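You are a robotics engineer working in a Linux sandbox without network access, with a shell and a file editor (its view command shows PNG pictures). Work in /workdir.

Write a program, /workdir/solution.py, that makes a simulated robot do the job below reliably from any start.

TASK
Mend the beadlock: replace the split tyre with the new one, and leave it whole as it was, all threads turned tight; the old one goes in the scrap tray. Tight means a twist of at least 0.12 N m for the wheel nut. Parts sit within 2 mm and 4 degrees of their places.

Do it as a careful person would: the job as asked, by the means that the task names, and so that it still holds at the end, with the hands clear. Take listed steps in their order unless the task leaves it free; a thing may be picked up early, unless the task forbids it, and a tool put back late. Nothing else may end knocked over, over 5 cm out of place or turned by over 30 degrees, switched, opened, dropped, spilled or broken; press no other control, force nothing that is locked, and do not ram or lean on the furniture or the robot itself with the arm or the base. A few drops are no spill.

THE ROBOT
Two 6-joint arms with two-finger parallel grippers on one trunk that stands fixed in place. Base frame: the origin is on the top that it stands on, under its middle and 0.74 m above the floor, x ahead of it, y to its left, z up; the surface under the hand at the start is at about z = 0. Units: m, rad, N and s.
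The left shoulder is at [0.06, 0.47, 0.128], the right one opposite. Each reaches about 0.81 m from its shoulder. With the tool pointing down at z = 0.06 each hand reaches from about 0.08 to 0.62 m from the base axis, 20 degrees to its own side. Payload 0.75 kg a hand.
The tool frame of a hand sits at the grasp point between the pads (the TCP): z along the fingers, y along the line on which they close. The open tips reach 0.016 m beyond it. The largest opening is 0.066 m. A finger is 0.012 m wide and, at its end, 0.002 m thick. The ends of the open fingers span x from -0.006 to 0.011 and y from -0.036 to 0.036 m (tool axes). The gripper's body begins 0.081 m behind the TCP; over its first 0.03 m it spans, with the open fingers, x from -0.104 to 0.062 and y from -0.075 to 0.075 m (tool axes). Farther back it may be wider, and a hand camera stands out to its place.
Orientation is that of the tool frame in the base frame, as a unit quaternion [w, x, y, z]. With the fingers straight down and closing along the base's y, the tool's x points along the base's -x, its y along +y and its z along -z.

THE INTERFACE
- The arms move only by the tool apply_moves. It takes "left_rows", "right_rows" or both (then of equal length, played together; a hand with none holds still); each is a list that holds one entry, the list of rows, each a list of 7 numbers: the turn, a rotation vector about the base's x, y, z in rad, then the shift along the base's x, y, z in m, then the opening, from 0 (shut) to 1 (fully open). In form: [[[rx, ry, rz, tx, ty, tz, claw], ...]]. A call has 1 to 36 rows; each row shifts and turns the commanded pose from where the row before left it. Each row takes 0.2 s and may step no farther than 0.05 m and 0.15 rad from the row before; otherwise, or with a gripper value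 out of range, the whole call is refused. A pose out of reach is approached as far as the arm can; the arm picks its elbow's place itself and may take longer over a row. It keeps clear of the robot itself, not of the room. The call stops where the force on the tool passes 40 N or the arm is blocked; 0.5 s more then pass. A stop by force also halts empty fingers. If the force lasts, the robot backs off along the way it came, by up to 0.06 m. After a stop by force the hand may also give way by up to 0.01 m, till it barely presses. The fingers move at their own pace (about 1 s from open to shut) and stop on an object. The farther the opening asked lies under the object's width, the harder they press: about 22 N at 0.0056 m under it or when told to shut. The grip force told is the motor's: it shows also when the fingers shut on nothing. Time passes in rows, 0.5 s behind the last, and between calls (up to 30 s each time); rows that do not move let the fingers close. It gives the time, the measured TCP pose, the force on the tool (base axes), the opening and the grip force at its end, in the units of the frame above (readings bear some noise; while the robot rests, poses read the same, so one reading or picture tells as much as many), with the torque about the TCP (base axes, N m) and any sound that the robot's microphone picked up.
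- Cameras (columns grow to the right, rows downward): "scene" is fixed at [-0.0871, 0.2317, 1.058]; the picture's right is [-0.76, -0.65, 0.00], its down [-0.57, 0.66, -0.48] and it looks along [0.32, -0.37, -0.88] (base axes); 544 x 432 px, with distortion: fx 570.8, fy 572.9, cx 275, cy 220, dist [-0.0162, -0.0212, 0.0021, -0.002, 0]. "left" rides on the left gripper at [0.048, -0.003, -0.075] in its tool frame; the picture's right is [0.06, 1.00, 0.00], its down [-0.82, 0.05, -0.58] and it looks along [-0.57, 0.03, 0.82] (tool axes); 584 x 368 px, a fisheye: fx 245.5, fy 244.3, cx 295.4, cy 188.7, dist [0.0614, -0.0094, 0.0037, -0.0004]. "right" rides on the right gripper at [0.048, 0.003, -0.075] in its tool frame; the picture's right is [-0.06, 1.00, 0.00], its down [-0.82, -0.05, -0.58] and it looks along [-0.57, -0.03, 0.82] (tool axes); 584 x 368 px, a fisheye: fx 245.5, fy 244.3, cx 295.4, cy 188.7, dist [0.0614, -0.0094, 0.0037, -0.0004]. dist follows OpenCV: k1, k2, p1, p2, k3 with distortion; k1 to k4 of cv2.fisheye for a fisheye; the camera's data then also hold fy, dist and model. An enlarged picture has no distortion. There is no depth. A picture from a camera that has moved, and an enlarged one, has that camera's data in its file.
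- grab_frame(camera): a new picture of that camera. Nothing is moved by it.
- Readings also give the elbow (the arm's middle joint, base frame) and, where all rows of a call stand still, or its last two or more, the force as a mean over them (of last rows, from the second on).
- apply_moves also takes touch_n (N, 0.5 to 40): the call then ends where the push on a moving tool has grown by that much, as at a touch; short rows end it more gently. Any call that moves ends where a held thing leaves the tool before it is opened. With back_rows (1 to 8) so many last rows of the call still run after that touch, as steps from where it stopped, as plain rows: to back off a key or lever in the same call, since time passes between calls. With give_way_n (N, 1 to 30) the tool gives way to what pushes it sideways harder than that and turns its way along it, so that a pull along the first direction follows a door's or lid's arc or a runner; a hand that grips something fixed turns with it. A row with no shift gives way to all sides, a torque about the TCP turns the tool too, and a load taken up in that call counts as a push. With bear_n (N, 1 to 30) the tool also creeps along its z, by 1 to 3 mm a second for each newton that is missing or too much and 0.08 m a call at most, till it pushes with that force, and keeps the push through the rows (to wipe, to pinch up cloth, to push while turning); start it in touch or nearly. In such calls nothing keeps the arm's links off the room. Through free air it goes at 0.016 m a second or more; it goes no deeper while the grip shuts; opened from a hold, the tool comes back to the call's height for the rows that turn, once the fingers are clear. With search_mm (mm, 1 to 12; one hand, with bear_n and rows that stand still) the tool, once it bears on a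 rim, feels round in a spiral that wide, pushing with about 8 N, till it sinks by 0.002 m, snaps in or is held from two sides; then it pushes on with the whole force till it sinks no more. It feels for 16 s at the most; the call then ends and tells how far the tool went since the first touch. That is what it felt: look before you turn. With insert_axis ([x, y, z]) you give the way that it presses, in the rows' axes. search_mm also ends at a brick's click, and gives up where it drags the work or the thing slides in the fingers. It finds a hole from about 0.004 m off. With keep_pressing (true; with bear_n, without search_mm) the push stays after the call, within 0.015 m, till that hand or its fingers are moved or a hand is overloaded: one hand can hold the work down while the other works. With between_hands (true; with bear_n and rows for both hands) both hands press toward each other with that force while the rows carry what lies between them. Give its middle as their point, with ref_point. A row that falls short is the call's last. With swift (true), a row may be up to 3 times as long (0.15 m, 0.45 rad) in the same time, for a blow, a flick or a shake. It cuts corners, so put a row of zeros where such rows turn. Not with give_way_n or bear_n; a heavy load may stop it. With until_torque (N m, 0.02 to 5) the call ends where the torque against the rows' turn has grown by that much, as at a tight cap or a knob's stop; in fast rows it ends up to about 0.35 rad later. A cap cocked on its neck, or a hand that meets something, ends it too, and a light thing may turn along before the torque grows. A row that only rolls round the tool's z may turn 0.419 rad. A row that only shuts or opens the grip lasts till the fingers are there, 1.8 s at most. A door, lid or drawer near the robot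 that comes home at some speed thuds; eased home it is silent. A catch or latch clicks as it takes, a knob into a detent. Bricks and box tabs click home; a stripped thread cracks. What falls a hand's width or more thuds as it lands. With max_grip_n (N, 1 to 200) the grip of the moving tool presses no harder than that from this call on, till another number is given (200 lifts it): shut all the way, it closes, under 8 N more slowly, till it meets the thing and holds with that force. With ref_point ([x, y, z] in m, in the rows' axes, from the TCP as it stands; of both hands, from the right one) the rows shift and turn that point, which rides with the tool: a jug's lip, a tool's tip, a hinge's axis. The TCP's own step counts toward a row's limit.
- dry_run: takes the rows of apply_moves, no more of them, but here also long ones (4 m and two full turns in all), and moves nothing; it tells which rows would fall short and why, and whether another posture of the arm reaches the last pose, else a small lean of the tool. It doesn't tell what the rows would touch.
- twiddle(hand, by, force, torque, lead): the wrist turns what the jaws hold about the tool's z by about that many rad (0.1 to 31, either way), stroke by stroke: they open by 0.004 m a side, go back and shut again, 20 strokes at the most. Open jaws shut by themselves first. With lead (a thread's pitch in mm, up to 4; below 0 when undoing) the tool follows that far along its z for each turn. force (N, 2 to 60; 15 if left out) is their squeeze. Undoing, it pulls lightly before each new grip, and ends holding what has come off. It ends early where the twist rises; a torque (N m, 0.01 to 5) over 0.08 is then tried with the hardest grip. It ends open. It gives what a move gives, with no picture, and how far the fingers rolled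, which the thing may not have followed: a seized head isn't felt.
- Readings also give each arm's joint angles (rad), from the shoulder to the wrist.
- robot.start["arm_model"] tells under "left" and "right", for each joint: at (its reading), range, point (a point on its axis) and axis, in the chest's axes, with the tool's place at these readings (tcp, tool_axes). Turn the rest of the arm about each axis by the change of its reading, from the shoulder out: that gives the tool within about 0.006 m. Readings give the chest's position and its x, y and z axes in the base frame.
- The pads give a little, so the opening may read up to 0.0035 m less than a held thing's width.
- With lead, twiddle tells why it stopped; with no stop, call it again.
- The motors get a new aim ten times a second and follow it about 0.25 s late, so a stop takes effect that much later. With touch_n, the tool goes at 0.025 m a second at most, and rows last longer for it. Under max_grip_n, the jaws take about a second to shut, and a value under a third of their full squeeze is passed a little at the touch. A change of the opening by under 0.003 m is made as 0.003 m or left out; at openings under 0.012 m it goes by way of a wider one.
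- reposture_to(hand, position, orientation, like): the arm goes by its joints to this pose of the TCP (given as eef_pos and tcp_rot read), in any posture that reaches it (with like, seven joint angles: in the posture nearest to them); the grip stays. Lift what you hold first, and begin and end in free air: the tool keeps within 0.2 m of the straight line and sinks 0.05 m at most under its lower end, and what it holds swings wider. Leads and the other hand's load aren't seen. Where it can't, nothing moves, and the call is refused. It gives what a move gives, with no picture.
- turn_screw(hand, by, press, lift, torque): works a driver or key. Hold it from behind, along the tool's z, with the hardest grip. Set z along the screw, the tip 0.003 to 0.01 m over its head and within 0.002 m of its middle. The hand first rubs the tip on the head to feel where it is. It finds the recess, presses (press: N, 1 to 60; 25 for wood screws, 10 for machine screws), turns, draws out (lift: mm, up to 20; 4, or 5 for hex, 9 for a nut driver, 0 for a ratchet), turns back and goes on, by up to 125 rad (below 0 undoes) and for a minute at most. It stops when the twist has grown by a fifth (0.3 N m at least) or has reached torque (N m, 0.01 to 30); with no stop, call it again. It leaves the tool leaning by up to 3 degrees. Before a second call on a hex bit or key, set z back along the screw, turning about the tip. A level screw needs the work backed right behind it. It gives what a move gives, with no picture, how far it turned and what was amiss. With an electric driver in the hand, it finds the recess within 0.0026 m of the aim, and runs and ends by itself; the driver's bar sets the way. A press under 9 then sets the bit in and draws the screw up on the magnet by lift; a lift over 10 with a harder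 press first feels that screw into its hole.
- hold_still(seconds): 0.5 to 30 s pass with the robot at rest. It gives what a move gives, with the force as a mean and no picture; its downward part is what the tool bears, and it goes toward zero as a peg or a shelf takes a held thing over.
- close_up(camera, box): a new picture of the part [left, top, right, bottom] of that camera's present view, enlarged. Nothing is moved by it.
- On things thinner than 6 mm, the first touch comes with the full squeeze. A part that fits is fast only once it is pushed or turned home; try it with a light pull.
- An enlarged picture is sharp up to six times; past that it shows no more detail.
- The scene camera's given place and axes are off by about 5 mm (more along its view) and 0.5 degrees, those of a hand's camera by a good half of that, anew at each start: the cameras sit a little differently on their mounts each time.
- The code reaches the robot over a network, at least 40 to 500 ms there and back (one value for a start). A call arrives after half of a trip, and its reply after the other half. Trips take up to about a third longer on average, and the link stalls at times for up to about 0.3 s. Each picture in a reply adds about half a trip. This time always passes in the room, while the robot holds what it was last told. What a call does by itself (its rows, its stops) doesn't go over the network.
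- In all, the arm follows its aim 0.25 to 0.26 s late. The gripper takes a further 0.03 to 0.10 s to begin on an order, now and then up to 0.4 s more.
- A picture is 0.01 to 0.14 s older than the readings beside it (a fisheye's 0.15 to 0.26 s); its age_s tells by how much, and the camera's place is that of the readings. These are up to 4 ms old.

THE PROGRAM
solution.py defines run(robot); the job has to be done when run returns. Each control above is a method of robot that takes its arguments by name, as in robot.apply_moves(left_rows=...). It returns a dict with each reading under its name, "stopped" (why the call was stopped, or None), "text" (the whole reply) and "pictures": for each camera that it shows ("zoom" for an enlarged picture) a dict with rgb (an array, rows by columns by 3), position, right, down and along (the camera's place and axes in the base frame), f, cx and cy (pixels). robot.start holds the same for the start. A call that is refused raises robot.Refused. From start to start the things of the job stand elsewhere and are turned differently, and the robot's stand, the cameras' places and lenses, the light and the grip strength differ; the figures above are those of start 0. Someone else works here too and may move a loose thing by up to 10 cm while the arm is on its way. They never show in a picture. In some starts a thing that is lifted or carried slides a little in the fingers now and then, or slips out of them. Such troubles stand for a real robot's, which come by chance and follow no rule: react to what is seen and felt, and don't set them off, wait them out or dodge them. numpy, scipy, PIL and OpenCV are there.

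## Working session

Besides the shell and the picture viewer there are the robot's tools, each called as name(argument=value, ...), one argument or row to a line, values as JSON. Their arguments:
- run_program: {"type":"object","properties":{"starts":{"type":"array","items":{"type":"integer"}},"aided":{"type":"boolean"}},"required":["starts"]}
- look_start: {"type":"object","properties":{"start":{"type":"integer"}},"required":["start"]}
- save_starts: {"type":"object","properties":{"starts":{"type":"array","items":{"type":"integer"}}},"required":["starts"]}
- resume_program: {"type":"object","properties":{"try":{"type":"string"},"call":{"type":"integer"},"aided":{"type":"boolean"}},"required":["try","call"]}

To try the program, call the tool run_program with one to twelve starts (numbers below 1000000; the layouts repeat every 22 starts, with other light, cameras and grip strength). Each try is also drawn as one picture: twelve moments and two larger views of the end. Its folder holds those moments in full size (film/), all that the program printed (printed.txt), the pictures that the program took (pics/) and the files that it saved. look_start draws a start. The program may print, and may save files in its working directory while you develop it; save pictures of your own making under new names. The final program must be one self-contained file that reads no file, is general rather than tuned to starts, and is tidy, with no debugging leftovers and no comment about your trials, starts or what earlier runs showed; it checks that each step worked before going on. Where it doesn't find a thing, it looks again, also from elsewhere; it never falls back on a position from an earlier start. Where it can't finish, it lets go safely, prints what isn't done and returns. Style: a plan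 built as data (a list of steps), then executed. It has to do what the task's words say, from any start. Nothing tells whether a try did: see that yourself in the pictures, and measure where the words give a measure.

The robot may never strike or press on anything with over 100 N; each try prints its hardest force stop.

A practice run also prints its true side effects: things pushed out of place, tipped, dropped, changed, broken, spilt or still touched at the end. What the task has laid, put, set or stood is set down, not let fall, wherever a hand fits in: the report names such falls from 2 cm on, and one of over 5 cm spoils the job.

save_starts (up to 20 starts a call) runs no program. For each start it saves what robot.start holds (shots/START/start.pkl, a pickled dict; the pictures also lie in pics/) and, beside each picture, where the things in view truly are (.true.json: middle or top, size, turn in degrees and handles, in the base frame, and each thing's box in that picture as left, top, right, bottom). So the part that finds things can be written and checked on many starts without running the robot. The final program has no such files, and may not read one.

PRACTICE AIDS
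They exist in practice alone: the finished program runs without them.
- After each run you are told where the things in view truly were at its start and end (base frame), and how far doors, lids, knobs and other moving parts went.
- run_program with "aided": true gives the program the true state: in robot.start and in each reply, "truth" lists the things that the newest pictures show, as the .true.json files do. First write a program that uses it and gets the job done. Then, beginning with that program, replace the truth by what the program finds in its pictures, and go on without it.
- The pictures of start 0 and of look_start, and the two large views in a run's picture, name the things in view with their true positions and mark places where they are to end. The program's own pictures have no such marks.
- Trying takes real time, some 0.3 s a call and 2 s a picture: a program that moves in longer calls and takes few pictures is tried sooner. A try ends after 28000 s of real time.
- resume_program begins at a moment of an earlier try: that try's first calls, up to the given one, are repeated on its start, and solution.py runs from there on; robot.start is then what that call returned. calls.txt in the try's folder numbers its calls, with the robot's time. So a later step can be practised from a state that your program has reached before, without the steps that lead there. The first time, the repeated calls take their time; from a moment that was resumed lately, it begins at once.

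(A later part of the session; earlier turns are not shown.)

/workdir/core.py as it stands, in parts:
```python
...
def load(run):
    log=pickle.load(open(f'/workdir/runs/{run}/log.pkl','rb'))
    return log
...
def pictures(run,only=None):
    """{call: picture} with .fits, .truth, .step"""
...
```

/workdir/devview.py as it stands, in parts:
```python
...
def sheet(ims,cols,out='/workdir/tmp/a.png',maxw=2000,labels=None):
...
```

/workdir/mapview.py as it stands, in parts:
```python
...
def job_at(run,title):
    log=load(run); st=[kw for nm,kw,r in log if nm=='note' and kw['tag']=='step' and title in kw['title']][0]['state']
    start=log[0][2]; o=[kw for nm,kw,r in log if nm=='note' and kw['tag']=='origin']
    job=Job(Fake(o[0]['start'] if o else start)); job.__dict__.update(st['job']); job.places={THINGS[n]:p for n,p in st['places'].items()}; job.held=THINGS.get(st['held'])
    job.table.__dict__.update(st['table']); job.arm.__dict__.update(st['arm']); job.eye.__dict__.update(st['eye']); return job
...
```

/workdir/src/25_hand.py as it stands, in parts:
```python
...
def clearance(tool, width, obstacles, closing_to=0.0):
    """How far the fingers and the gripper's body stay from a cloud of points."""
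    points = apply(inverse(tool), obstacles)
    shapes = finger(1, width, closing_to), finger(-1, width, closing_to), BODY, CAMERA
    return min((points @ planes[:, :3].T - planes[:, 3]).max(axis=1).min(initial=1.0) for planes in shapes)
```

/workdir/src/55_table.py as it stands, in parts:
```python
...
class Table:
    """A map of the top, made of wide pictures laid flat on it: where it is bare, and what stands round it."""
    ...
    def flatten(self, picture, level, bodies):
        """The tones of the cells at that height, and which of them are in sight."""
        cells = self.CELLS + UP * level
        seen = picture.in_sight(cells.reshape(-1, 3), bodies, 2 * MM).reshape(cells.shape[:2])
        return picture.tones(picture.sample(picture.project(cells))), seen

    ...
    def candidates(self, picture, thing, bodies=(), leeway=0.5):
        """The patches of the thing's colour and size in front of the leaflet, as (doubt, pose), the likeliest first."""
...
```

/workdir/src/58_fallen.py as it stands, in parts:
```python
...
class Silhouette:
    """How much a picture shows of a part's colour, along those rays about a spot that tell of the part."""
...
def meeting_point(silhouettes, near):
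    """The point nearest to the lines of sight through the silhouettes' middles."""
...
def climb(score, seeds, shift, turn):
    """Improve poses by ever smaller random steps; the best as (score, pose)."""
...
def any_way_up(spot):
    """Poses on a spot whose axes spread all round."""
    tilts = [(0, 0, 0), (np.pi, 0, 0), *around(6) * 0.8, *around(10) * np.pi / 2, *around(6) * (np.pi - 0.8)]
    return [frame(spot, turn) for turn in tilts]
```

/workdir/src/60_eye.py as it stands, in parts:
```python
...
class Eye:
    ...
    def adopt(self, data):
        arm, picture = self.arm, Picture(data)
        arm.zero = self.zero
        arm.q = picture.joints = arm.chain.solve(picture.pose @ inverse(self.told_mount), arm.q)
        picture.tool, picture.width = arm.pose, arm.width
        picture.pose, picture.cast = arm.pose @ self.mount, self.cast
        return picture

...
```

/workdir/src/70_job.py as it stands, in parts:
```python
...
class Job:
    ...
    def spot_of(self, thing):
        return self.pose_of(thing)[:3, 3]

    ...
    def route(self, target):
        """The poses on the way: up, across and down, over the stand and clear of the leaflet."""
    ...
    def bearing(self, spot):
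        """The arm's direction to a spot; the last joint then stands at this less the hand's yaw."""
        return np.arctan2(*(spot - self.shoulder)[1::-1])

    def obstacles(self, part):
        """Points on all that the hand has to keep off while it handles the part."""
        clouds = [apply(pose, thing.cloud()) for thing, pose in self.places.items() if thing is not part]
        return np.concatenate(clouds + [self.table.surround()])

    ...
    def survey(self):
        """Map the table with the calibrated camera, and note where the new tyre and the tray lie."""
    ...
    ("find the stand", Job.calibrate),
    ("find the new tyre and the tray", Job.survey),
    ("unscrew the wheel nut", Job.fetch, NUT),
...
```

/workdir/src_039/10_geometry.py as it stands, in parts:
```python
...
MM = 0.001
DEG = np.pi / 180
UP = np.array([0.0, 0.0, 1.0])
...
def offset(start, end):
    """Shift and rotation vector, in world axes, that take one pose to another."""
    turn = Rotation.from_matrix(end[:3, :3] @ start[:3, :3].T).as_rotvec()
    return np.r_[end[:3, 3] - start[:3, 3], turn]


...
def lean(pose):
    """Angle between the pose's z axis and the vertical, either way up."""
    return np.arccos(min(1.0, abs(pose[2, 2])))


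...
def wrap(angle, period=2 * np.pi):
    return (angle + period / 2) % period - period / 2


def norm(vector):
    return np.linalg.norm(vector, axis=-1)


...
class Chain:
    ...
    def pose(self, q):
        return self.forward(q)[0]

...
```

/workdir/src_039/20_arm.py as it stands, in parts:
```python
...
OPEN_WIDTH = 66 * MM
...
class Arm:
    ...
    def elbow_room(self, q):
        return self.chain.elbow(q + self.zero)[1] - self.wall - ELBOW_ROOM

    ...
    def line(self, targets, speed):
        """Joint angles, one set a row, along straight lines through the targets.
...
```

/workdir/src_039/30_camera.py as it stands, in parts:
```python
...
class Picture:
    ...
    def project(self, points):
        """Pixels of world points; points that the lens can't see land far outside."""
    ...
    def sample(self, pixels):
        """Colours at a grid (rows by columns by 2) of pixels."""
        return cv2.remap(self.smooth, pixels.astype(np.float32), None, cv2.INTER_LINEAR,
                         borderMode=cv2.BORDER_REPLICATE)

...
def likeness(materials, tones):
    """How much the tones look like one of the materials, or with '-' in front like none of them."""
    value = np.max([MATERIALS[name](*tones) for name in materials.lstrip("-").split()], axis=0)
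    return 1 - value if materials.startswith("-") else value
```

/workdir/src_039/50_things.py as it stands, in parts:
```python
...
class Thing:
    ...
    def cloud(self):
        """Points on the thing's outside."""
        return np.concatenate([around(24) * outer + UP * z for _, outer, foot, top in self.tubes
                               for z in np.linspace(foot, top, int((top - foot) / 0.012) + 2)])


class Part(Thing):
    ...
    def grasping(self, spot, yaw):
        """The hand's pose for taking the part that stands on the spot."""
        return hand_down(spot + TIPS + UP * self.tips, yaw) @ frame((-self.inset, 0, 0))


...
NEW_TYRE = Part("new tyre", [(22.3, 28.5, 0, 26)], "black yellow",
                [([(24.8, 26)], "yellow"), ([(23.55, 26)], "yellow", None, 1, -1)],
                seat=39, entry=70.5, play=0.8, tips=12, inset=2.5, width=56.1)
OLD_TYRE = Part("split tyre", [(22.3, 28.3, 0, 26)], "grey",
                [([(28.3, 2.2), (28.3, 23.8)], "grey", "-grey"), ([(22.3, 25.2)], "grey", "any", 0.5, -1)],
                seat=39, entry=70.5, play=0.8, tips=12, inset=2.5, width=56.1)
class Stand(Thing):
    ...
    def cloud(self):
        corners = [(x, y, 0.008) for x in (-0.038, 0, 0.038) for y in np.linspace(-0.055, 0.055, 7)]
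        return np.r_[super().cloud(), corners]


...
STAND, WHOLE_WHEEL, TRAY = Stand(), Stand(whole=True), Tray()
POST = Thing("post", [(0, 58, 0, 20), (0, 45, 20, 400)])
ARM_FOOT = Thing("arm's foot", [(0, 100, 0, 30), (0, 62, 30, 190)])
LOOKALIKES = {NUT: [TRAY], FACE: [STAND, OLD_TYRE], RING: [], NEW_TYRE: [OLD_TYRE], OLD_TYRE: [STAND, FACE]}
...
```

```bash
cd /workdir && cat > q.py <<'EOF'
from mapview import *
job=job_at('041_start128','put on the new tyre')
print('places',{t.name:(p[:3,3]/MM).round(0) for t,p in job.places.items()})
print('wall',job.arm.wall,'zero',job.arm.zero/DEG,'limits',job.arm.limits,'shoulder',job.shoulder)
part=NEW_TYRE
for spot in ([.088,-.324,0],[.0835,-.319,0],[.085,-.33,0],[.081,-.335,0],[.078,-.34,0]):
    spot=np.array(spot); cloud=job.obstacles(part); cloud=cloud[norm(cloud[:,:2]-spot[:2])>32*MM]
    b=job.bearing(spot); print(spot,'reach %.3f bearing %.0f'%(norm(spot-job.shoulder),b/DEG))
    for yaw in (b,*np.arange(-11,13)*15*DEG):
        if abs(wrap(b-yaw))<2.8:
            t=part.grasping(spot,yaw); room=clearance(t,part.opening,cloud)
            if room>-5*MM:
                path=job.arm.line(job.route(t),0.25); ins=np.vstack([job.arm.q,path[1:].clip(*job.arm.limits)])
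                print('   yaw %.0f room %.1f over %.3f miss %.4f q %s elbow room %.3f'%(yaw/DEG,room/MM,np.abs(path-ins).max(),norm(offset(job.arm.chain.pose(ins[-1]+job.arm.zero),t)),path[-1].round(2),job.arm.elbow_room(path[-1])))
EOF
python3 q.py
```

```text
places {'post': array([0., 0., 0.]), "arm's foot": array([  60., -470.,    0.]), 'tyre stand': array([ 199., -244.,    0.]), 'split tyre': array([153., -66.,   2.]), 'bead ring': array([  51., -129.,   -1.]), 'wheel face': array([260.,  29.,  -1.]), 'wheel nut': array([  40., -198.,   -1.]), 'new tyre': array([  88., -324.,    0.]), 'scrap tray': array([153., -68.,   0.])}
wall -0.6759999999999999 zero [ 0.0016 -0.3705  0.0761  2.6838 -1.8427  0.8845] limits (array([-3.0043, -1.7651,  0.5   , -3.0043,  0.3   , -3.0043]), array([3.0043, 1.1717, 3.0567, 3.0043, 2.1491, 3.0043])) shoulder [ 0.06 -0.47  0.  ]
[ 0.088 -0.324  0.   ] reach 0.149 bearing 79
   yaw 79 room 14.9 over 0.000 miss 0.0000 q [ 1.38 -0.44  2.73 -0.05  0.89 -0.02] elbow room 0.052
   yaw -165 room -2.7 over 0.000 miss 0.0000 q [ 1.4  -0.45  2.74 -0.05  0.89 -2.02] elbow room 0.047
   yaw -30 room 1.0 over 0.000 miss 0.0000 q [ 1.37 -0.45  2.74 -0.05  0.89  1.87] elbow room 0.048
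   yaw -15 room 2.9 over 0.000 miss 0.0000 q [ 1.36 -0.45  2.74 -0.05  0.89  1.61] elbow room 0.049
   yaw 0 room 1.0 over 0.000 miss 0.0000 q [ 1.36 -0.45  2.74 -0.05  0.89  1.35] elbow room 0.050
   yaw 15 room -2.7 over 0.000 miss 0.0000 q [ 1.37 -0.44  2.73 -0.05  0.89  1.09] elbow room 0.050
   yaw 30 room -2.0 over 0.000 miss 0.0000 q [ 1.37 -0.44  2.73 -0.05  0.89  0.83] elbow room 0.051
   yaw 45 room 0.3 over 0.000 miss 0.0000 q [ 1.37 -0.44  2.73 -0.05  0.89  0.57] elbow room 0.052
   yaw 60 room 13.7 over 0.000 miss 0.0000 q [ 1.38 -0.44  2.73 -0.05  0.89  0.31] elbow room 0.052
   yaw 75 room 10.3 over 0.000 miss 0.0000 q [ 1.38 -0.44  2.73 -0.05  0.89  0.05] elbow room 0.052
   yaw 90 room 15.0 over 0.000 miss 0.0000 q [ 1.38 -0.44  2.73 -0.05  0.89 -0.2 ] elbow room 0.052
   yaw 105 room 10.8 over 0.000 miss 0.0000 q [ 1.39 -0.44  2.73 -0.05  0.89 -0.46] elbow room 0.052
   yaw 120 room -1.5 over 0.000 miss 0.0000 q [ 1.39 -0.44  2.73 -0.05  0.89 -0.72] elbow room 0.051
   yaw 135 room -1.8 over 0.000 miss 0.0000 q [ 1.4  -0.44  2.73 -0.05  0.89 -0.98] elbow room 0.051
   yaw 150 room 1.0 over 0.000 miss 0.0000 q [ 1.4  -0.44  2.73 -0.05  0.89 -1.24] elbow room 0.050
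   yaw 165 room 2.9 over 0.000 miss 0.0000 q [ 1.4  -0.45  2.74 -0.05  0.89 -1.5 ] elbow room 0.049
   yaw 180 room 1.0 over 0.000 miss 0.0000 q [ 1.4  -0.45  2.74 -0.05  0.89 -1.76] elbow room 0.048
[ 0.0835 -0.319   0.    ] reach 0.153 bearing 81
   yaw 81 room 21.3 over 0.000 miss 0.0000 q [ 1.42 -0.42  2.72 -0.05  0.88 -0.02] elbow room 0.057
   yaw -165 room 1.0 over 0.000 miss 0.0000 q [ 1.43 -0.43  2.73 -0.05  0.89 -1.99] elbow room 0.052
   yaw -30 room 1.5 over 0.000 miss 0.0000 q [ 1.4  -0.44  2.73 -0.05  0.89  1.91] elbow room 0.053
   yaw -15 room 6.2 over 0.000 miss 0.0000 q [ 1.4  -0.43  2.73 -0.05  0.89  1.65] elbow room 0.054
   yaw 0 room 5.3 over 0.000 miss 0.0000 q [ 1.4  -0.43  2.72 -0.05  0.88  1.38] elbow room 0.054
   yaw 15 room 3.3 over 0.000 miss 0.0000 q [ 1.4  -0.43  2.72 -0.05  0.88  1.12] elbow room 0.055
   yaw 30 room -3.4 over 0.000 miss 0.0000 q [ 1.4  -0.42  2.72 -0.05  0.88  0.86] elbow room 0.056
   yaw 45 room 4.6 over 0.000 miss 0.0000 q [ 1.41 -0.42  2.72 -0.05  0.88  0.6 ] elbow room 0.056
   yaw 60 room 12.0 over 0.000 miss 0.0000 q [ 1.41 -0.42  2.72 -0.05  0.88  0.35] elbow room 0.057
   yaw 75 room 13.1 over 0.000 miss 0.0000 q [ 1.41 -0.42  2.72 -0.05  0.88  0.09] elbow room 0.057
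   yaw 90 room 20.0 over 0.000 miss 0.0000 q [ 1.42 -0.42  2.72 -0.05  0.88 -0.17] elbow room 0.057
   yaw 105 room 13.1 over 0.000 miss 0.0000 q [ 1.42 -0.42  2.72 -0.05  0.88 -0.43] elbow room 0.057
   yaw 120 room 0.2 over 0.000 miss 0.0000 q [ 1.43 -0.42  2.72 -0.05  0.88 -0.68] elbow room 0.056
   yaw 135 room -0.8 over 0.000 miss 0.0000 q [ 1.43 -0.42  2.72 -0.05  0.88 -0.94] elbow room 0.056
   yaw 150 room 6.1 over 0.000 miss 0.0000 q [ 1.43 -0.43  2.72 -0.05  0.88 -1.2 ] elbow room 0.055
   yaw 165 room 6.2 over 0.000 miss 0.0000 q [ 1.43 -0.43  2.72 -0.05  0.88 -1.46] elbow room 0.054
   yaw 180 room 5.3 over 0.000 miss 0.0000 q [ 1.43 -0.43  2.73 -0.05  0.89 -1.72] elbow room 0.053
[ 0.085 -0.33   0.   ] reach 0.142 bearing 80
   yaw 80 room 10.8 over 0.000 miss 0.0000 q [ 1.39 -0.47  2.75 -0.05  0.9  -0.02] elbow room 0.044
   yaw -30 room -2.7 over 0.000 miss 0.0000 q [ 1.38 -0.48  2.76 -0.05  0.9   1.88] elbow room 0.039
   yaw -15 room -1.6 over 0.000 miss 0.0000 q [ 1.38 -0.48  2.76 -0.05  0.9   1.62] elbow room 0.040
   yaw 0 room 0.5 over 0.000 miss 0.0000 q [ 1.38 -0.48  2.75 -0.05  0.9   1.36] elbow room 0.041
   yaw 45 room -2.1 over 0.000 miss 0.0000 q [ 1.38 -0.47  2.75 -0.05  0.9   0.58] elbow room 0.043
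   yaw 60 room 7.0 over 0.000 miss 0.0000 q [ 1.39 -0.47  2.75 -0.05  0.9   0.32] elbow room 0.044
   yaw 75 room 10.3 over 0.000 miss 0.0000 q [ 1.39 -0.47  2.75 -0.05  0.9   0.07] elbow room 0.044
   yaw 90 room 9.0 over 0.000 miss 0.0000 q [ 1.4  -0.47  2.75 -0.05  0.9  -0.19] elbow room 0.044
   yaw 105 room 5.8 over 0.000 miss 0.0000 q [ 1.4  -0.47  2.75 -0.05  0.9  -0.45] elbow room 0.043
   yaw 150 room -2.7 over 0.000 miss 0.0000 q [ 1.41 -0.47  2.75 -0.05  0.9  -1.22] elbow room 0.041
   yaw 165 room -1.6 over 0.000 miss 0.0000 q [ 1.41 -0.48  2.75 -0.05  0.9  -1.48] elbow room 0.041
   yaw 180 room 0.5 over 0.000 miss 0.0000 q [ 1.41 -0.48  2.76 -0.05  0.9  -1.75] elbow room 0.040
[ 0.081 -0.335  0.   ] reach 0.137 bearing 81
   yaw 81 room 5.1 over 0.000 miss 0.0000 q [ 1.42 -0.49  2.76 -0.05  0.91 -0.02] elbow room 0.036
   yaw 0 room -4.0 over 0.000 miss 0.0000 q [ 1.4  -0.5   2.77 -0.05  0.91  1.38] elbow room 0.033
   yaw 60 room 0.6 over 0.000 miss 0.0000 q [ 1.41 -0.49  2.76 -0.05  0.91  0.35] elbow room 0.036
   yaw 75 room 4.9 over 0.000 miss 0.0000 q [ 1.41 -0.49  2.76 -0.05  0.91  0.09] elbow room 0.036
   yaw 90 room 4.0 over 0.000 miss 0.0000 q [ 1.42 -0.49  2.76 -0.05  0.91 -0.17] elbow room 0.036
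   yaw 105 room 2.0 over 0.000 miss 0.0000 q [ 1.42 -0.49  2.76 -0.05  0.91 -0.42] elbow room 0.036
   yaw 180 room -4.0 over 0.000 miss 0.0000 q [ 1.44 -0.51  2.77 -0.05  0.91 -1.72] elbow room 0.032
[ 0.078 -0.34   0.   ] reach 0.131 bearing 82
   yaw 82 room -0.3 over 0.000 miss 0.0000 q [ 1.43 -0.52  2.78 -0.05  0.92 -0.02] elbow room 0.028
   yaw 60 room -1.4 over 0.000 miss 0.0000 q [ 1.43 -0.52  2.78 -0.05  0.92  0.36] elbow room 0.028
   yaw 75 room -0.7 over 0.000 miss 0.0000 q [ 1.43 -0.52  2.78 -0.05  0.92  0.11] elbow room 0.028
   yaw 90 room -1.0 over 0.000 miss 0.0000 q [ 1.44 -0.52  2.78 -0.05  0.92 -0.15] elbow room 0.028
   yaw 105 room -2.1 over 0.000 miss 0.0000 q [ 1.44 -0.52  2.78 -0.05  0.92 -0.41] elbow room 0.028
```

```bash
cd /workdir && sed -n '196,230p;300,560p' runs/040_start128/calls.txt | awk '{printf "%s %s %s; ", $1,$2,substr($4,1,5)}'; echo; ls runs/040_start128/pics | head -400 | tr '\n' ' ' | cut -c1-1500; cat mont.py | head -30
```

```text
196 376.9 apply; 197 377.0 close; 198 379.7 apply; 199 381.6 apply; 200 382.6 apply; 201 384.8 apply; 202 384.9 dry_r; 203 385.7 apply; 204 387.2 apply; 205 387.3 close; 206 387.5 dry_r; 207 387.6 dry_r; 208 387.7 dry_r; 209 388.5 apply; 210 392.9 apply; 211 393.0 close; 212 395.6 apply; 213 396.4 apply; 214 396.5 dry_r; 215 402.9 apply; 216 403.0 close; 217 403.1 dry_r; 218 407.1 apply; 219 407.2 close; 220 407.7 dry_r; 221 415.8 apply; 222 417.1 apply; 223 417.2 close; 224 417.3 dry_r; 225 421.5 apply; 226 421.6 close; 227 429.4 apply; 228 429.5 grab_; 229 433.4 apply; 230 433.4 grab_; 300 580.3 close; 301 583.3 apply; 302 583.5 dry_r; 303 591.4 apply; 304 595.6 apply; 305 595.6 close; 306 595.8 dry_r; 307 599.6 apply; 308 599.6 close; 309 599.8 dry_r; 310 607.7 apply; 311 609.7 apply; 312 609.8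 close; 313 609.9 dry_r; 314 613.7 apply; 315 613.8 close; 316 617.5 apply; 317 617.7 dry_r; 318 625.6 apply; 319 629.0 apply; 320 629.0 close; 321 629.2 dry_r; 322 633.0 apply; 323 633.0 close; 324 633.8 dry_r; 325 641.7 apply; 326 644.9 apply; 327 645.0 close; 328 648.0 apply; 329 648.3 dry_r; 330 656.1 apply; 331 660.1 apply; 332 660.2 close; 333 660.3 dry_r; 334 663.7 apply; 335 663.8 close; 336 665.6 dry_r; 337 673.7 apply; 338 676.5 apply; 339 676.6 close; 340 679.0 dry_r; 341 679.8 apply; 342 685.0 apply; 343 685.2 close; 344 686.0 apply; 345 686.2 dry_r; 346 693.9 apply; 347 693.9 close; 348 694.1 dry_r; 349 697.5 apply; 350 697.5 close; 351 697.7 dry_r; 352 701.3 apply; 353 701.4 close; 354 701.5 dry_r; 355 705.3 apply; 356 705.4 close; 357 705.5 dry_r; 358 709.1 apply; 359 709.2 close; 360 709.3 dry_r; 361 712.7 apply; 362 712.8 close; 363 716.3 apply; 364 717.9 apply; 365 722.9 apply; 366 723.0 grab_; 367 726.8 apply; 368 726.9 grab_; 369 731.1 apply; 370 731.2 grab_; 371 739.1 apply; 372 739.2 grab_; 373 743.4 apply; 374 743.5 grab_; 375 752.2 apply; 376 753.6 apply; 377 753.6 grab_; 378 758.7 apply; 379 758.8 grab_; 380 759.8 dry_r; 381 760.5 apply; 382 768.5 apply; 383 771.6 apply; 384 771.7 close; 385 772.5 apply; 386 772.6 dry_r; 387 776.8 apply; 388 776.9 close; 389 777.0 dry_r; 390 781.0 apply; 391 781.1 close; 392 781.3 dry_r; 393 785.5 apply; 394 785.5 close; 395 785.7 dry_r; 396 789.7 apply; 397 789.8 close; 398 789.9 dry_r; 399 793.5 apply; 400 793.6 close; 401 793.8 dry_r; 402 797.8 apply; 403 797.8 close; 404 802.2 apply; 405 803.0 apply; 406 803.9 apply; 407 804.0 dry_r; 408 811.9 apply; 409 815.1 apply; 410 815.1 close; 411 815.3 dry_r; 412 819.1 apply; 413 819.1 close; 414 819.3 dry_r; 415 827.2 apply; 416 829.0 apply; 417 829.0 close; 418 829.1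 dry_r; 419 832.9 apply; 420 833.0 close; 421 836.4 apply; 422 836.6 dry_r; 423 844.5 apply; 424 847.7 apply; 425 847.8 close; 426 848.0 dry_r; 427 855.8 apply; 428 858.2 apply; 429 858.2 close; 430 858.4 dry_r; 431 862.4 apply; 432 862.4 close; 433 864.6 dry_r; 434 865.4 apply; 435 873.2 apply; 436 874.1 apply; 437 874.2 close; 438 876.8 apply; 439 877.6 apply; 440 877.7 dry_r; 441 885.6 apply; 442 886.3 apply; 443 886.4 close; 444 886.5 dry_r; 445 889.9 apply; 446 890.0 close; 447 890.1 dry_r; 448 893.7 apply; 449 893.8 close; 450 893.9 dry_r; 451 897.8 apply; 452 897.9 close; 453 900.4 apply; 454 900.7 dry_r; 455 908.1 apply; 456 908.2 close; 457 908.3 dry_r; 458 912.3 apply; 459 912.4 close; 460 912.5 dry_r; 461 916.7 apply; 462 916.8 close; 463 916.9 dry_r; 464 920.9 apply; 465 921.0 close; 466 921.1 dry_r; 467 924.7 apply; 468 924.8 close; 469 924.9 dry_r; 470 929.1 apply; 471 929.1 close; 472 933.0 apply; 473 933.9 apply; 474 934.0 dry_r; 475 941.8 apply; 476 941.9 close; 477 942.0 dry_r; 478 946.2 apply; 479 946.3 close; 480 948.3 apply; 481 948.4 dry_r; 482 956.3 apply; 483 959.6 apply; 484 959.7 close; 485 959.8 dry_r; 486 963.6 apply; 487 963.7 close; 488 964.3 dry_r; 489 972.2 apply; 490 975.4 apply; 491 975.4 close; 492 978.2 apply; 493 978.4 dry_r; 494 986.3 apply; 495 990.3 apply; 496 990.4 close; 497 990.5 dry_r; 498 993.9 apply; 499 994.0 close; 500 995.8 dry_r; 501 1003.9 apply; 502 1006.7 apply; 503 1006.8 close; 504 1009.0 dry_r; 505 1009.8 apply; 506 1015.0 apply; 507 1015.1 close; 508 1016.0 apply; 509 1016.1 dry_r; 510 1023.9 apply; 511 1023.9 close; 512 1024.0 dry_r; 513 1027.5 apply; 514 1027.5 close; 515 1027.6 dry_r; 516 1031.2 apply; 517 1031.3 close; 518 1031.5 dry_r; 519 1035.3 apply; 520 1035.3 close; 521 1035.5 dry_r; 522 1039.1 apply; 523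 1039.1 close; 524 1039.3 dry_r; 525 1042.9 apply; 526 1042.9 close; 527 1044.9 dry_r; 528 1045.7 apply; 529 1051.5 apply; 530 1051.5 close; 531 1054.2 apply; 532 1055.0 apply; 533 1055.1 dry_r; 534 1062.2 apply; 535 1062.2 close; 536 1062.3 dry_r; 537 1066.1 apply; 538 1066.2 close; 539 1066.4 dry_r; 540 1074.3 apply; 541 1074.3 close; 542 1074.5 dry_r; 543 1078.3 apply; 544 1078.3 close; 545 1081.8 apply; 546 1083.4 apply; 547 1088.6 apply; 548 1088.7 grab_; 549 1092.5 apply; 550 1092.6 grab_; 551 1096.9 apply; 552 1097.0 grab_; 553 1104.8 apply; 554 1104.9 grab_; 555 1105.9 dry_r; 556 1106.7 apply; 557 1113.9 apply; 558 1114.0 close; 559 1116.5 apply; 560 1118.0 apply; 
000_left.json 000_left.png 000_right.json 000_right.png 000_scene.json 000_scene.png 002_right.json 002_right.png 003_zoom.json 003_zoom.png 006_right.json 006_right.png 008_zoom.json 008_zoom.png 009_right.json 009_right.png 010_zoom.json 010_zoom.png 013_zoom.json 013_zoom.png 015_zoom.json 015_zoom.png 018_zoom.json 018_zoom.png 020_zoom.json 020_zoom.png 023_zoom.json 023_zoom.png 026_zoom.json 026_zoom.png 028_right.json 028_right.png 031_right.json 031_right.png 033_right.json 033_right.png 036_right.json 036_right.png 042_zoom.json 042_zoom.png 047_zoom.json 047_zoom.png 049_zoom.json 049_zoom.png 062_zoom.json 062_zoom.png 073_zoom.json 073_zoom.png 085_zoom.json 085_zoom.png 096_zoom.json 096_zoom.png 107_zoom.json 107_zoom.png 118_zoom.json 118_zoom.png 127_zoom.json 127_zoom.png 129_zoom.json 129_zoom.png 133_zoom.json 133_zoom.png 142_zoom.json 142_zoom.png 144_zoom.json 144_zoom.png 146_zoom.json 146_zoom.png 147_zoom.json 147_zoom.png 151_right.json 151_right.png 152_zoom.json 152_zoom.png 160_zoom.json 160_zoom.png 165_zoom.json 165_zoom.png 170_zoom.json 170_zoom.png 173_zoom.json 173_zoom.png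 176_right.json 176_right.png 177_zoom.json 177_zoom.png 185_zoom.json 185_zoom.png 190_zoom.json 190_zoom.png 193_zoom.json 193_zoom.png 197_zoom.json 197_zoom.png 199_zoom.json 199_zoom.png 202_zoom.json 202_zoom.png 205_right.json 205_right.png 206_zoom.json 206_zoom.png 214_zoom.json 214_zoom.png 218_zoom.json 218_zoom.png 224_zoom.json 224_zoom.png 227_zoom.json 227_
import sys
from PIL import Image, ImageDraw
out=sys.argv[1]; cols=int(sys.argv[2]); fs=sys.argv[3:]
ims=[Image.open(f).convert('RGB') for f in fs]
w=max(i.width for i in ims); h=max(i.height for i in ims)
rows=(len(ims)+cols-1)//cols
W=Image.new('RGB',(w*cols,h*rows))
for k,(im,f) in enumerate(zip(ims,fs)):
    ImageDraw.Draw(im).text((4,4),f.split('/')[-1],fill=(0,255,0),font_size=16)
    W.paste(im,((k%cols)*w,(k//cols)*h))
if W.width>2000:
    W=W.resize((2000,int(W.height*2000/W.width)),Image.LANCZOS)
W.save(out)
```

```bash
cd /workdir/runs/040_start128/pics && ls *.png | awk -F_ '$1>=220 && $1<=300' | tr '\n' ' '; python3 ../../../mont.py /workdir/tmp/m.png 5 028_right.png 031_right.png 033_right.png 036_right.png $(ls *.png | awk -F_ '$1>=227 && $1<=290' | head -16)
```

```text
224_zoom.png 227_zoom.png 229_zoom.png 232_zoom.png 241_zoom.png 247_zoom.png 253_zoom.png 256_zoom.png 260_zoom.png 263_zoom.png 266_right.png 268_right.png 270_right.png 272_right.png 274_right.png 279_right.png 281_right.png 287_zoom.png 294_zoom.png 297_zoom.png 300_zoom.png 
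```

View /workdir/tmp/m.png

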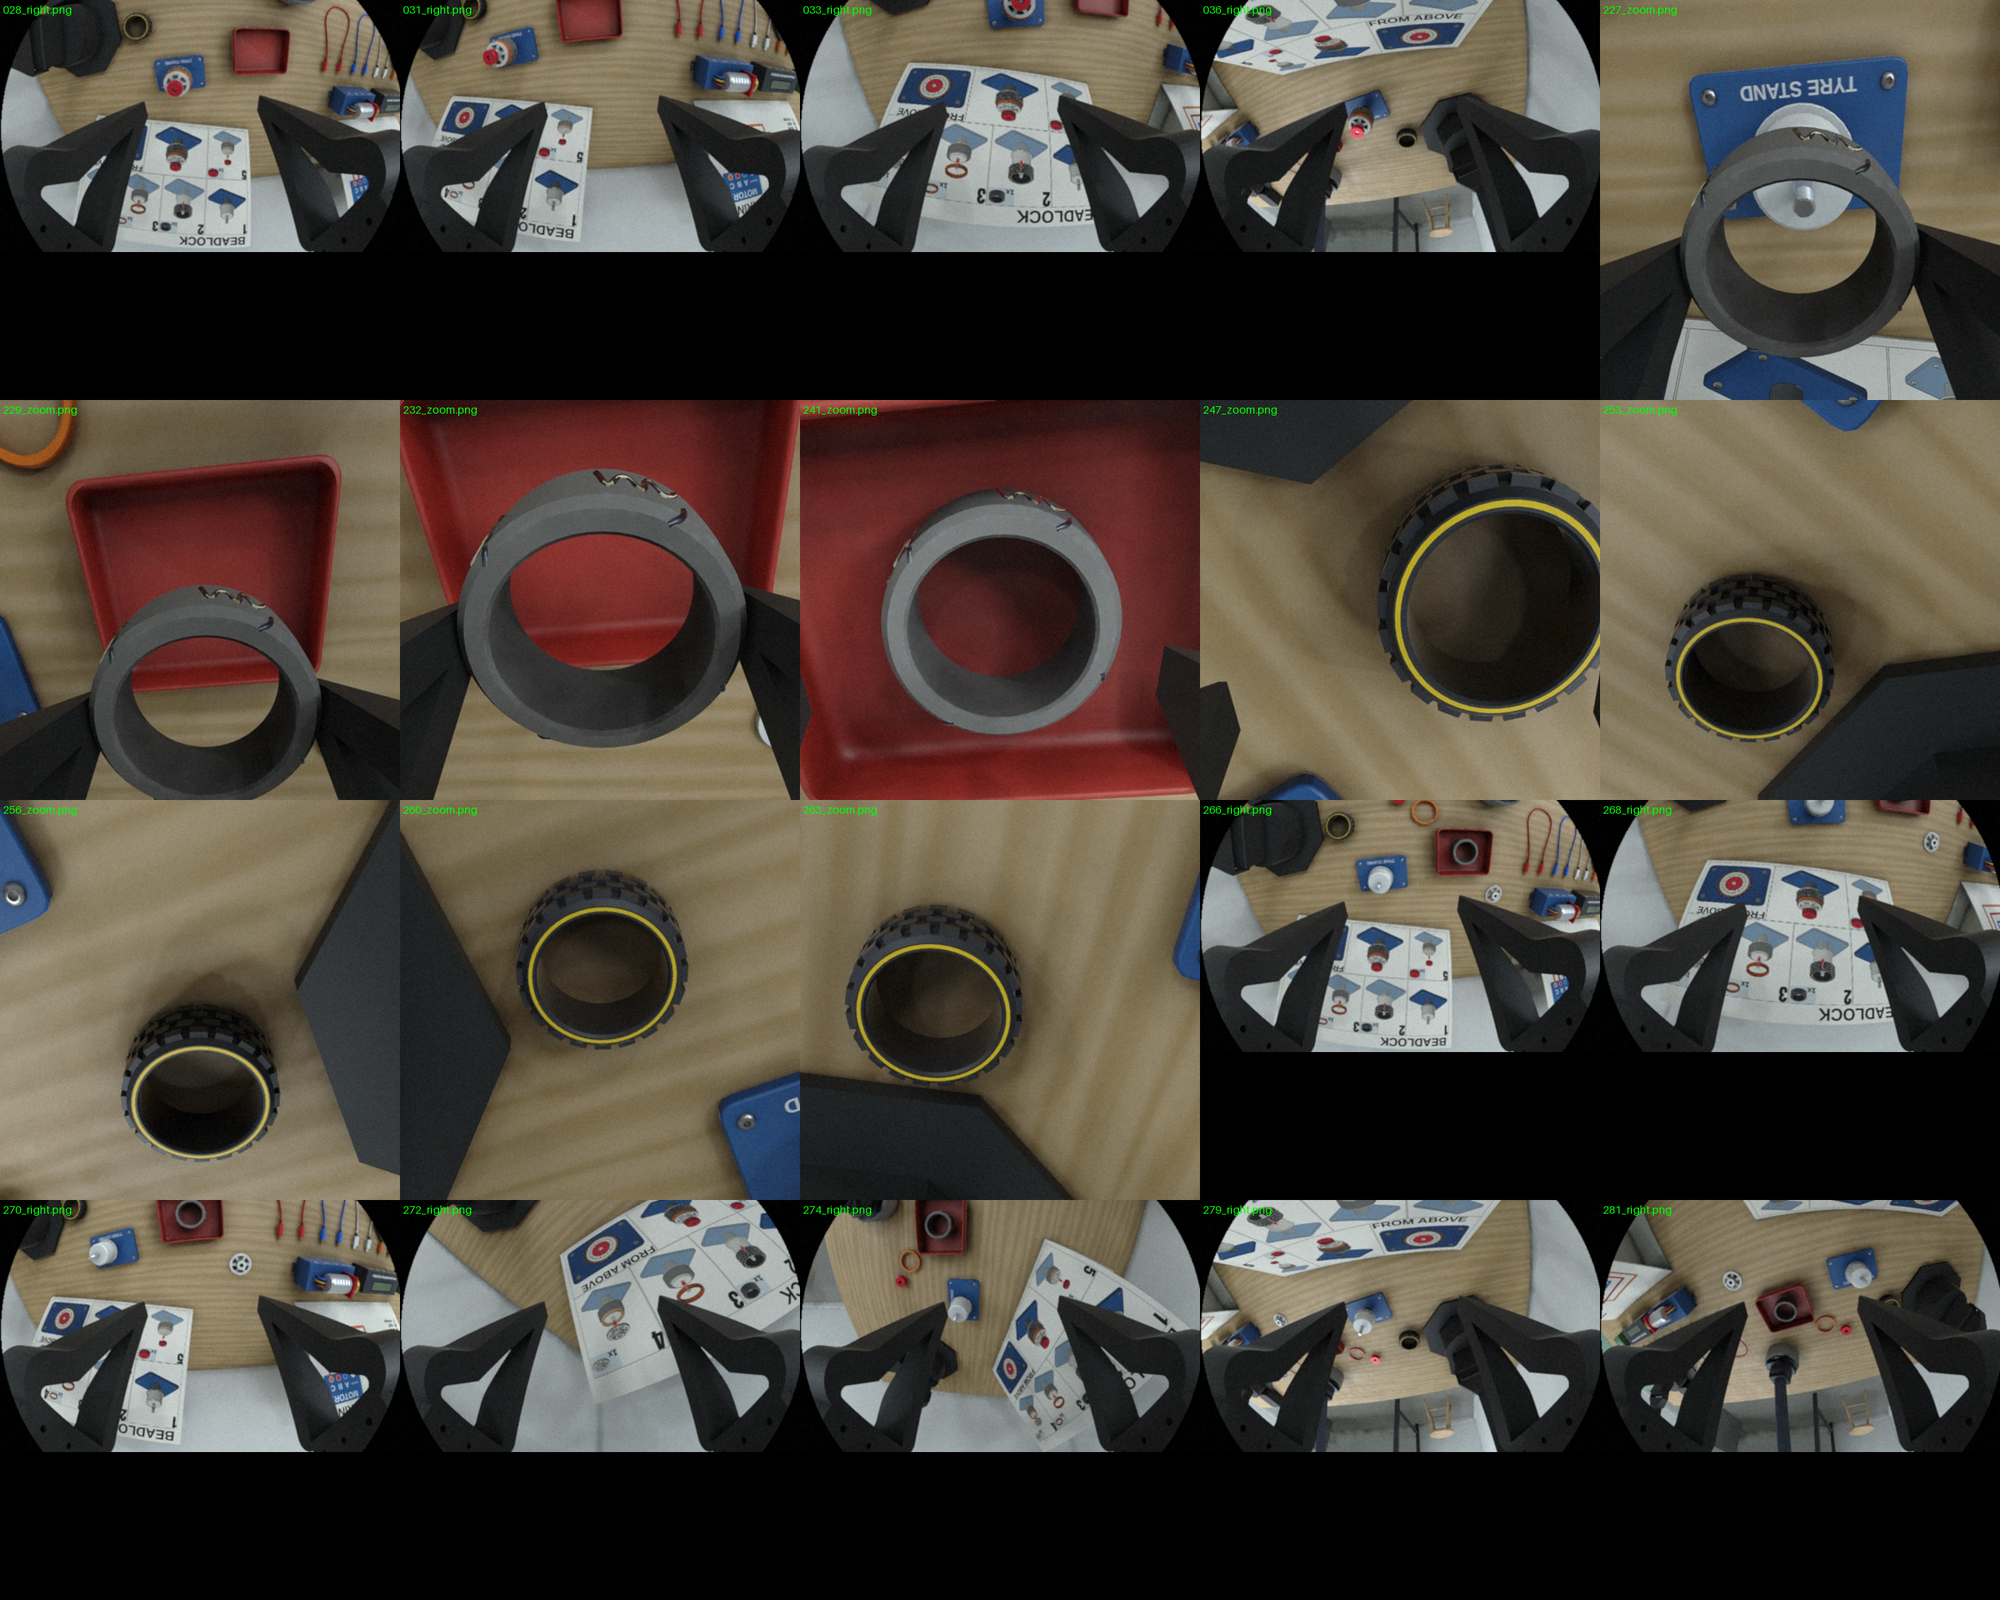

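```bash
cd /workdir && cat > q.py <<'EOF'
from mapview import *
import json
job=job_at('041_start128','put on the new tyre')
def pic(name,width=OPEN_WIDTH):
    d=json.load(open(f'runs/040_start128/pics/{name}.json')); d['rgb']=cv2.imread(f'runs/040_start128/pics/{name}.png')[...,::-1].copy()
    job.arm.width=width; return job.eye.adopt(d)
if __name__=='__main__':
  ims=[]
  for n in ('028_right','031_right','033_right','036_right','266_right','270_right','279_right','281_right'):
    p=pic(n)
    for tag,b in (('plain',[(WHOLE_WHEEL,job.places[STAND])]),('foot',[(WHOLE_WHEEL,job.places[STAND]),(ARM_FOOT,job.places[ARM_FOOT]),(POST,job.places[POST])])):
        print(n,tag,[(round(d,2),(q[:2,3]/MM).round(0).tolist()) for d,q in job.table.candidates(p,NEW_TYRE,b)])
    tones,seen=job.table.flatten(p,NEW_TYRE.level,b)
    im=p.sample(p.project(Table.CELLS+UP*NEW_TYRE.level)).astype(np.uint8); m=(likeness(NEW_TYRE.colour,tones)>0.5)
    im2=im.copy(); im2[m]=(0,0,255); im2[m&seen]=(0,255,0)
    ims+= [cv2.resize(x[130:290,0:140][::-1],None,fx=2,fy=2) for x in (im,im2)]
  sheet(ims,6)
  ps=[pic(n+'_zoom') for n in ('253','256','260','263')]
  for extra in ([],[ARM_FOOT]):
    spot=np.array([.095,-.335,.013]); LOOKALIKES[NEW_TYRE]=[OLD_TYRE]+extra
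    bodies=job.bodies(NEW_TYRE)+[(t,job.places[t]) for t in extra]
    for span in (60*MM,40*MM,1.5*NEW_TYRE.radius):
        spot=meeting_point([Silhouette(p,NEW_TYRE,spot,span,bodies,job.table) for p in ps],spot); print(spot)
    sc=partial(overlap,NEW_TYRE,[Silhouette(p,NEW_TYRE,spot,1.5*NEW_TYRE.radius,bodies,job.table) for p in ps])
    s,w=climb(sc,any_way_up(spot),4*MM,0.3); print(len(extra),s,w[:3,3],lean(w)/DEG)
EOF
python3 q.py; grep -n "def sheet" -A12 devview.py
```

```text
028_right plain []
028_right foot []
031_right plain []
031_right foot []
033_right plain []
033_right foot []
036_right plain [(np.float64(0.71), [106.0, -326.0]), (np.float64(0.78), [76.0, -315.0])]
036_right foot [(np.float64(0.71), [106.0, -326.0]), (np.float64(0.78), [76.0, -315.0])]
266_right plain [(np.float64(0.2), [150.0, -69.0])]
266_right foot [(np.float64(0.2), [150.0, -69.0])]
270_right plain [(np.float64(0.47), [146.0, -69.0])]
270_right foot [(np.float64(0.47), [146.0, -69.0])]
279_right plain []
279_right foot []
281_right plain [(np.float64(0.47), [147.0, -62.0])]
281_right foot [(np.float64(0.47), [147.0, -62.0])]
[ 0.0864 -0.3535  0.0102]
[ 0.0841 -0.3566  0.0112]
[ 0.0837 -0.3577  0.0116]
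0 0.41892724248074836 [ 0.0875 -0.3774  0.0186] 85.6716129240252
[ 0.0861 -0.3314  0.0052]
[ 0.0849 -0.3265  0.0078]
[ 0.0849 -0.3262  0.0085]
1 0.6164369808883146 [ 0.0836 -0.3197  0.0119] 26.891002123697895
16:def sheet(ims,cols,out='/workdir/tmp/a.png',maxw=2000,labels=None):
17-    w=max(i.shape[1] for i in ims); h=max(i.shape[0] for i in ims); rows=(len(ims)+cols-1)//cols
18-    W=np.zeros((h*rows,w*cols,3),np.uint8)
19-    for k,i in enumerate(ims):
20-        i=np.ascontiguousarray(i.copy())
21-        if labels: cv2.putText(i,str(labels[k]),(4,24),cv2.FONT_HERSHEY_SIMPLEX,0.8,(0,255,255),2)
22-        W[(k//cols)*h:(k//cols)*h+i.shape[0],(k%cols)*w:(k%cols)*w+i.shape[1]]=i
23-    if W.shape[1]>maxw: W=cv2.resize(W,(maxw,int(W.shape[0]*maxw/W.shape[1])),interpolation=cv2.INTER_AREA)
24-    Image.fromarray(W).save(out)
```

View /workdir/tmp/a.png

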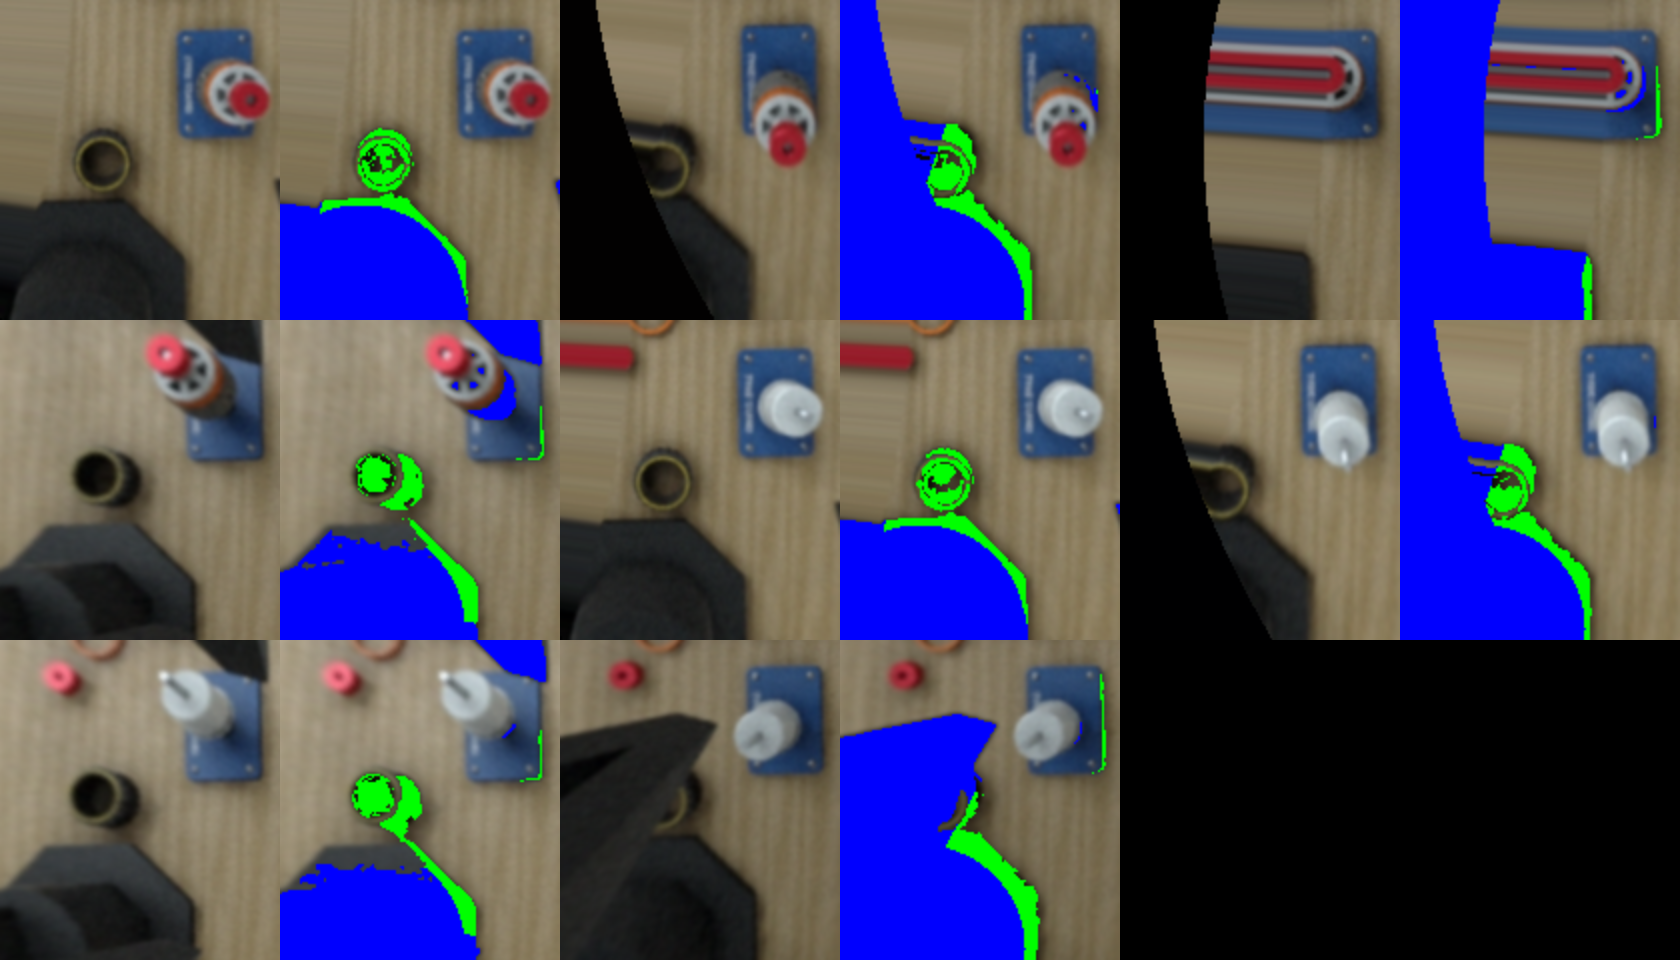

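```bash
cd /workdir && cat > q2.py <<'EOF'
from mapview import *
import os,sys
runs=sorted(r for r in os.listdir('runs') if r[:3] in('027','031','033','039','041') and os.path.exists(f'runs/{r}/log.pkl'))
data=[]
for run in runs:
    try: job=job_at(run,'find the new tyre')
    except Exception as e: print(run,'skip',repr(e)[:60]); continue
    pics=[p for p in pictures(run,lambda n,s:'find the new tyre' in s).values()]
    log=load(run); t0={t['name']:t for t in log[0][2].get('truth',[]) if 'centre' in t}
    for p in pics:
        for t in p.truth or []:
            if 'centre' in t: t0.setdefault(t['name'],t)
    get=lambda n:[np.array(v['centre']) for k,v in t0.items() if k.endswith(n)]
    if not(get('wheel nut') and get('new tyre') and get('scrap tray')): print(run,'no truth'); continue
    off=job.spot_of(STAND)-get('wheel nut')[0]
    data.append((run,job.places[STAND],job.places[ARM_FOOT],pics,{'new tyre':get('new tyre')[0]+off,'scrap tray':get('scrap tray')[0]+off}))
pickle.dump(data,open('tmp/survey.pkl','wb')); print(len(data))
EOF
python3 q2.py
```

```text
31
```

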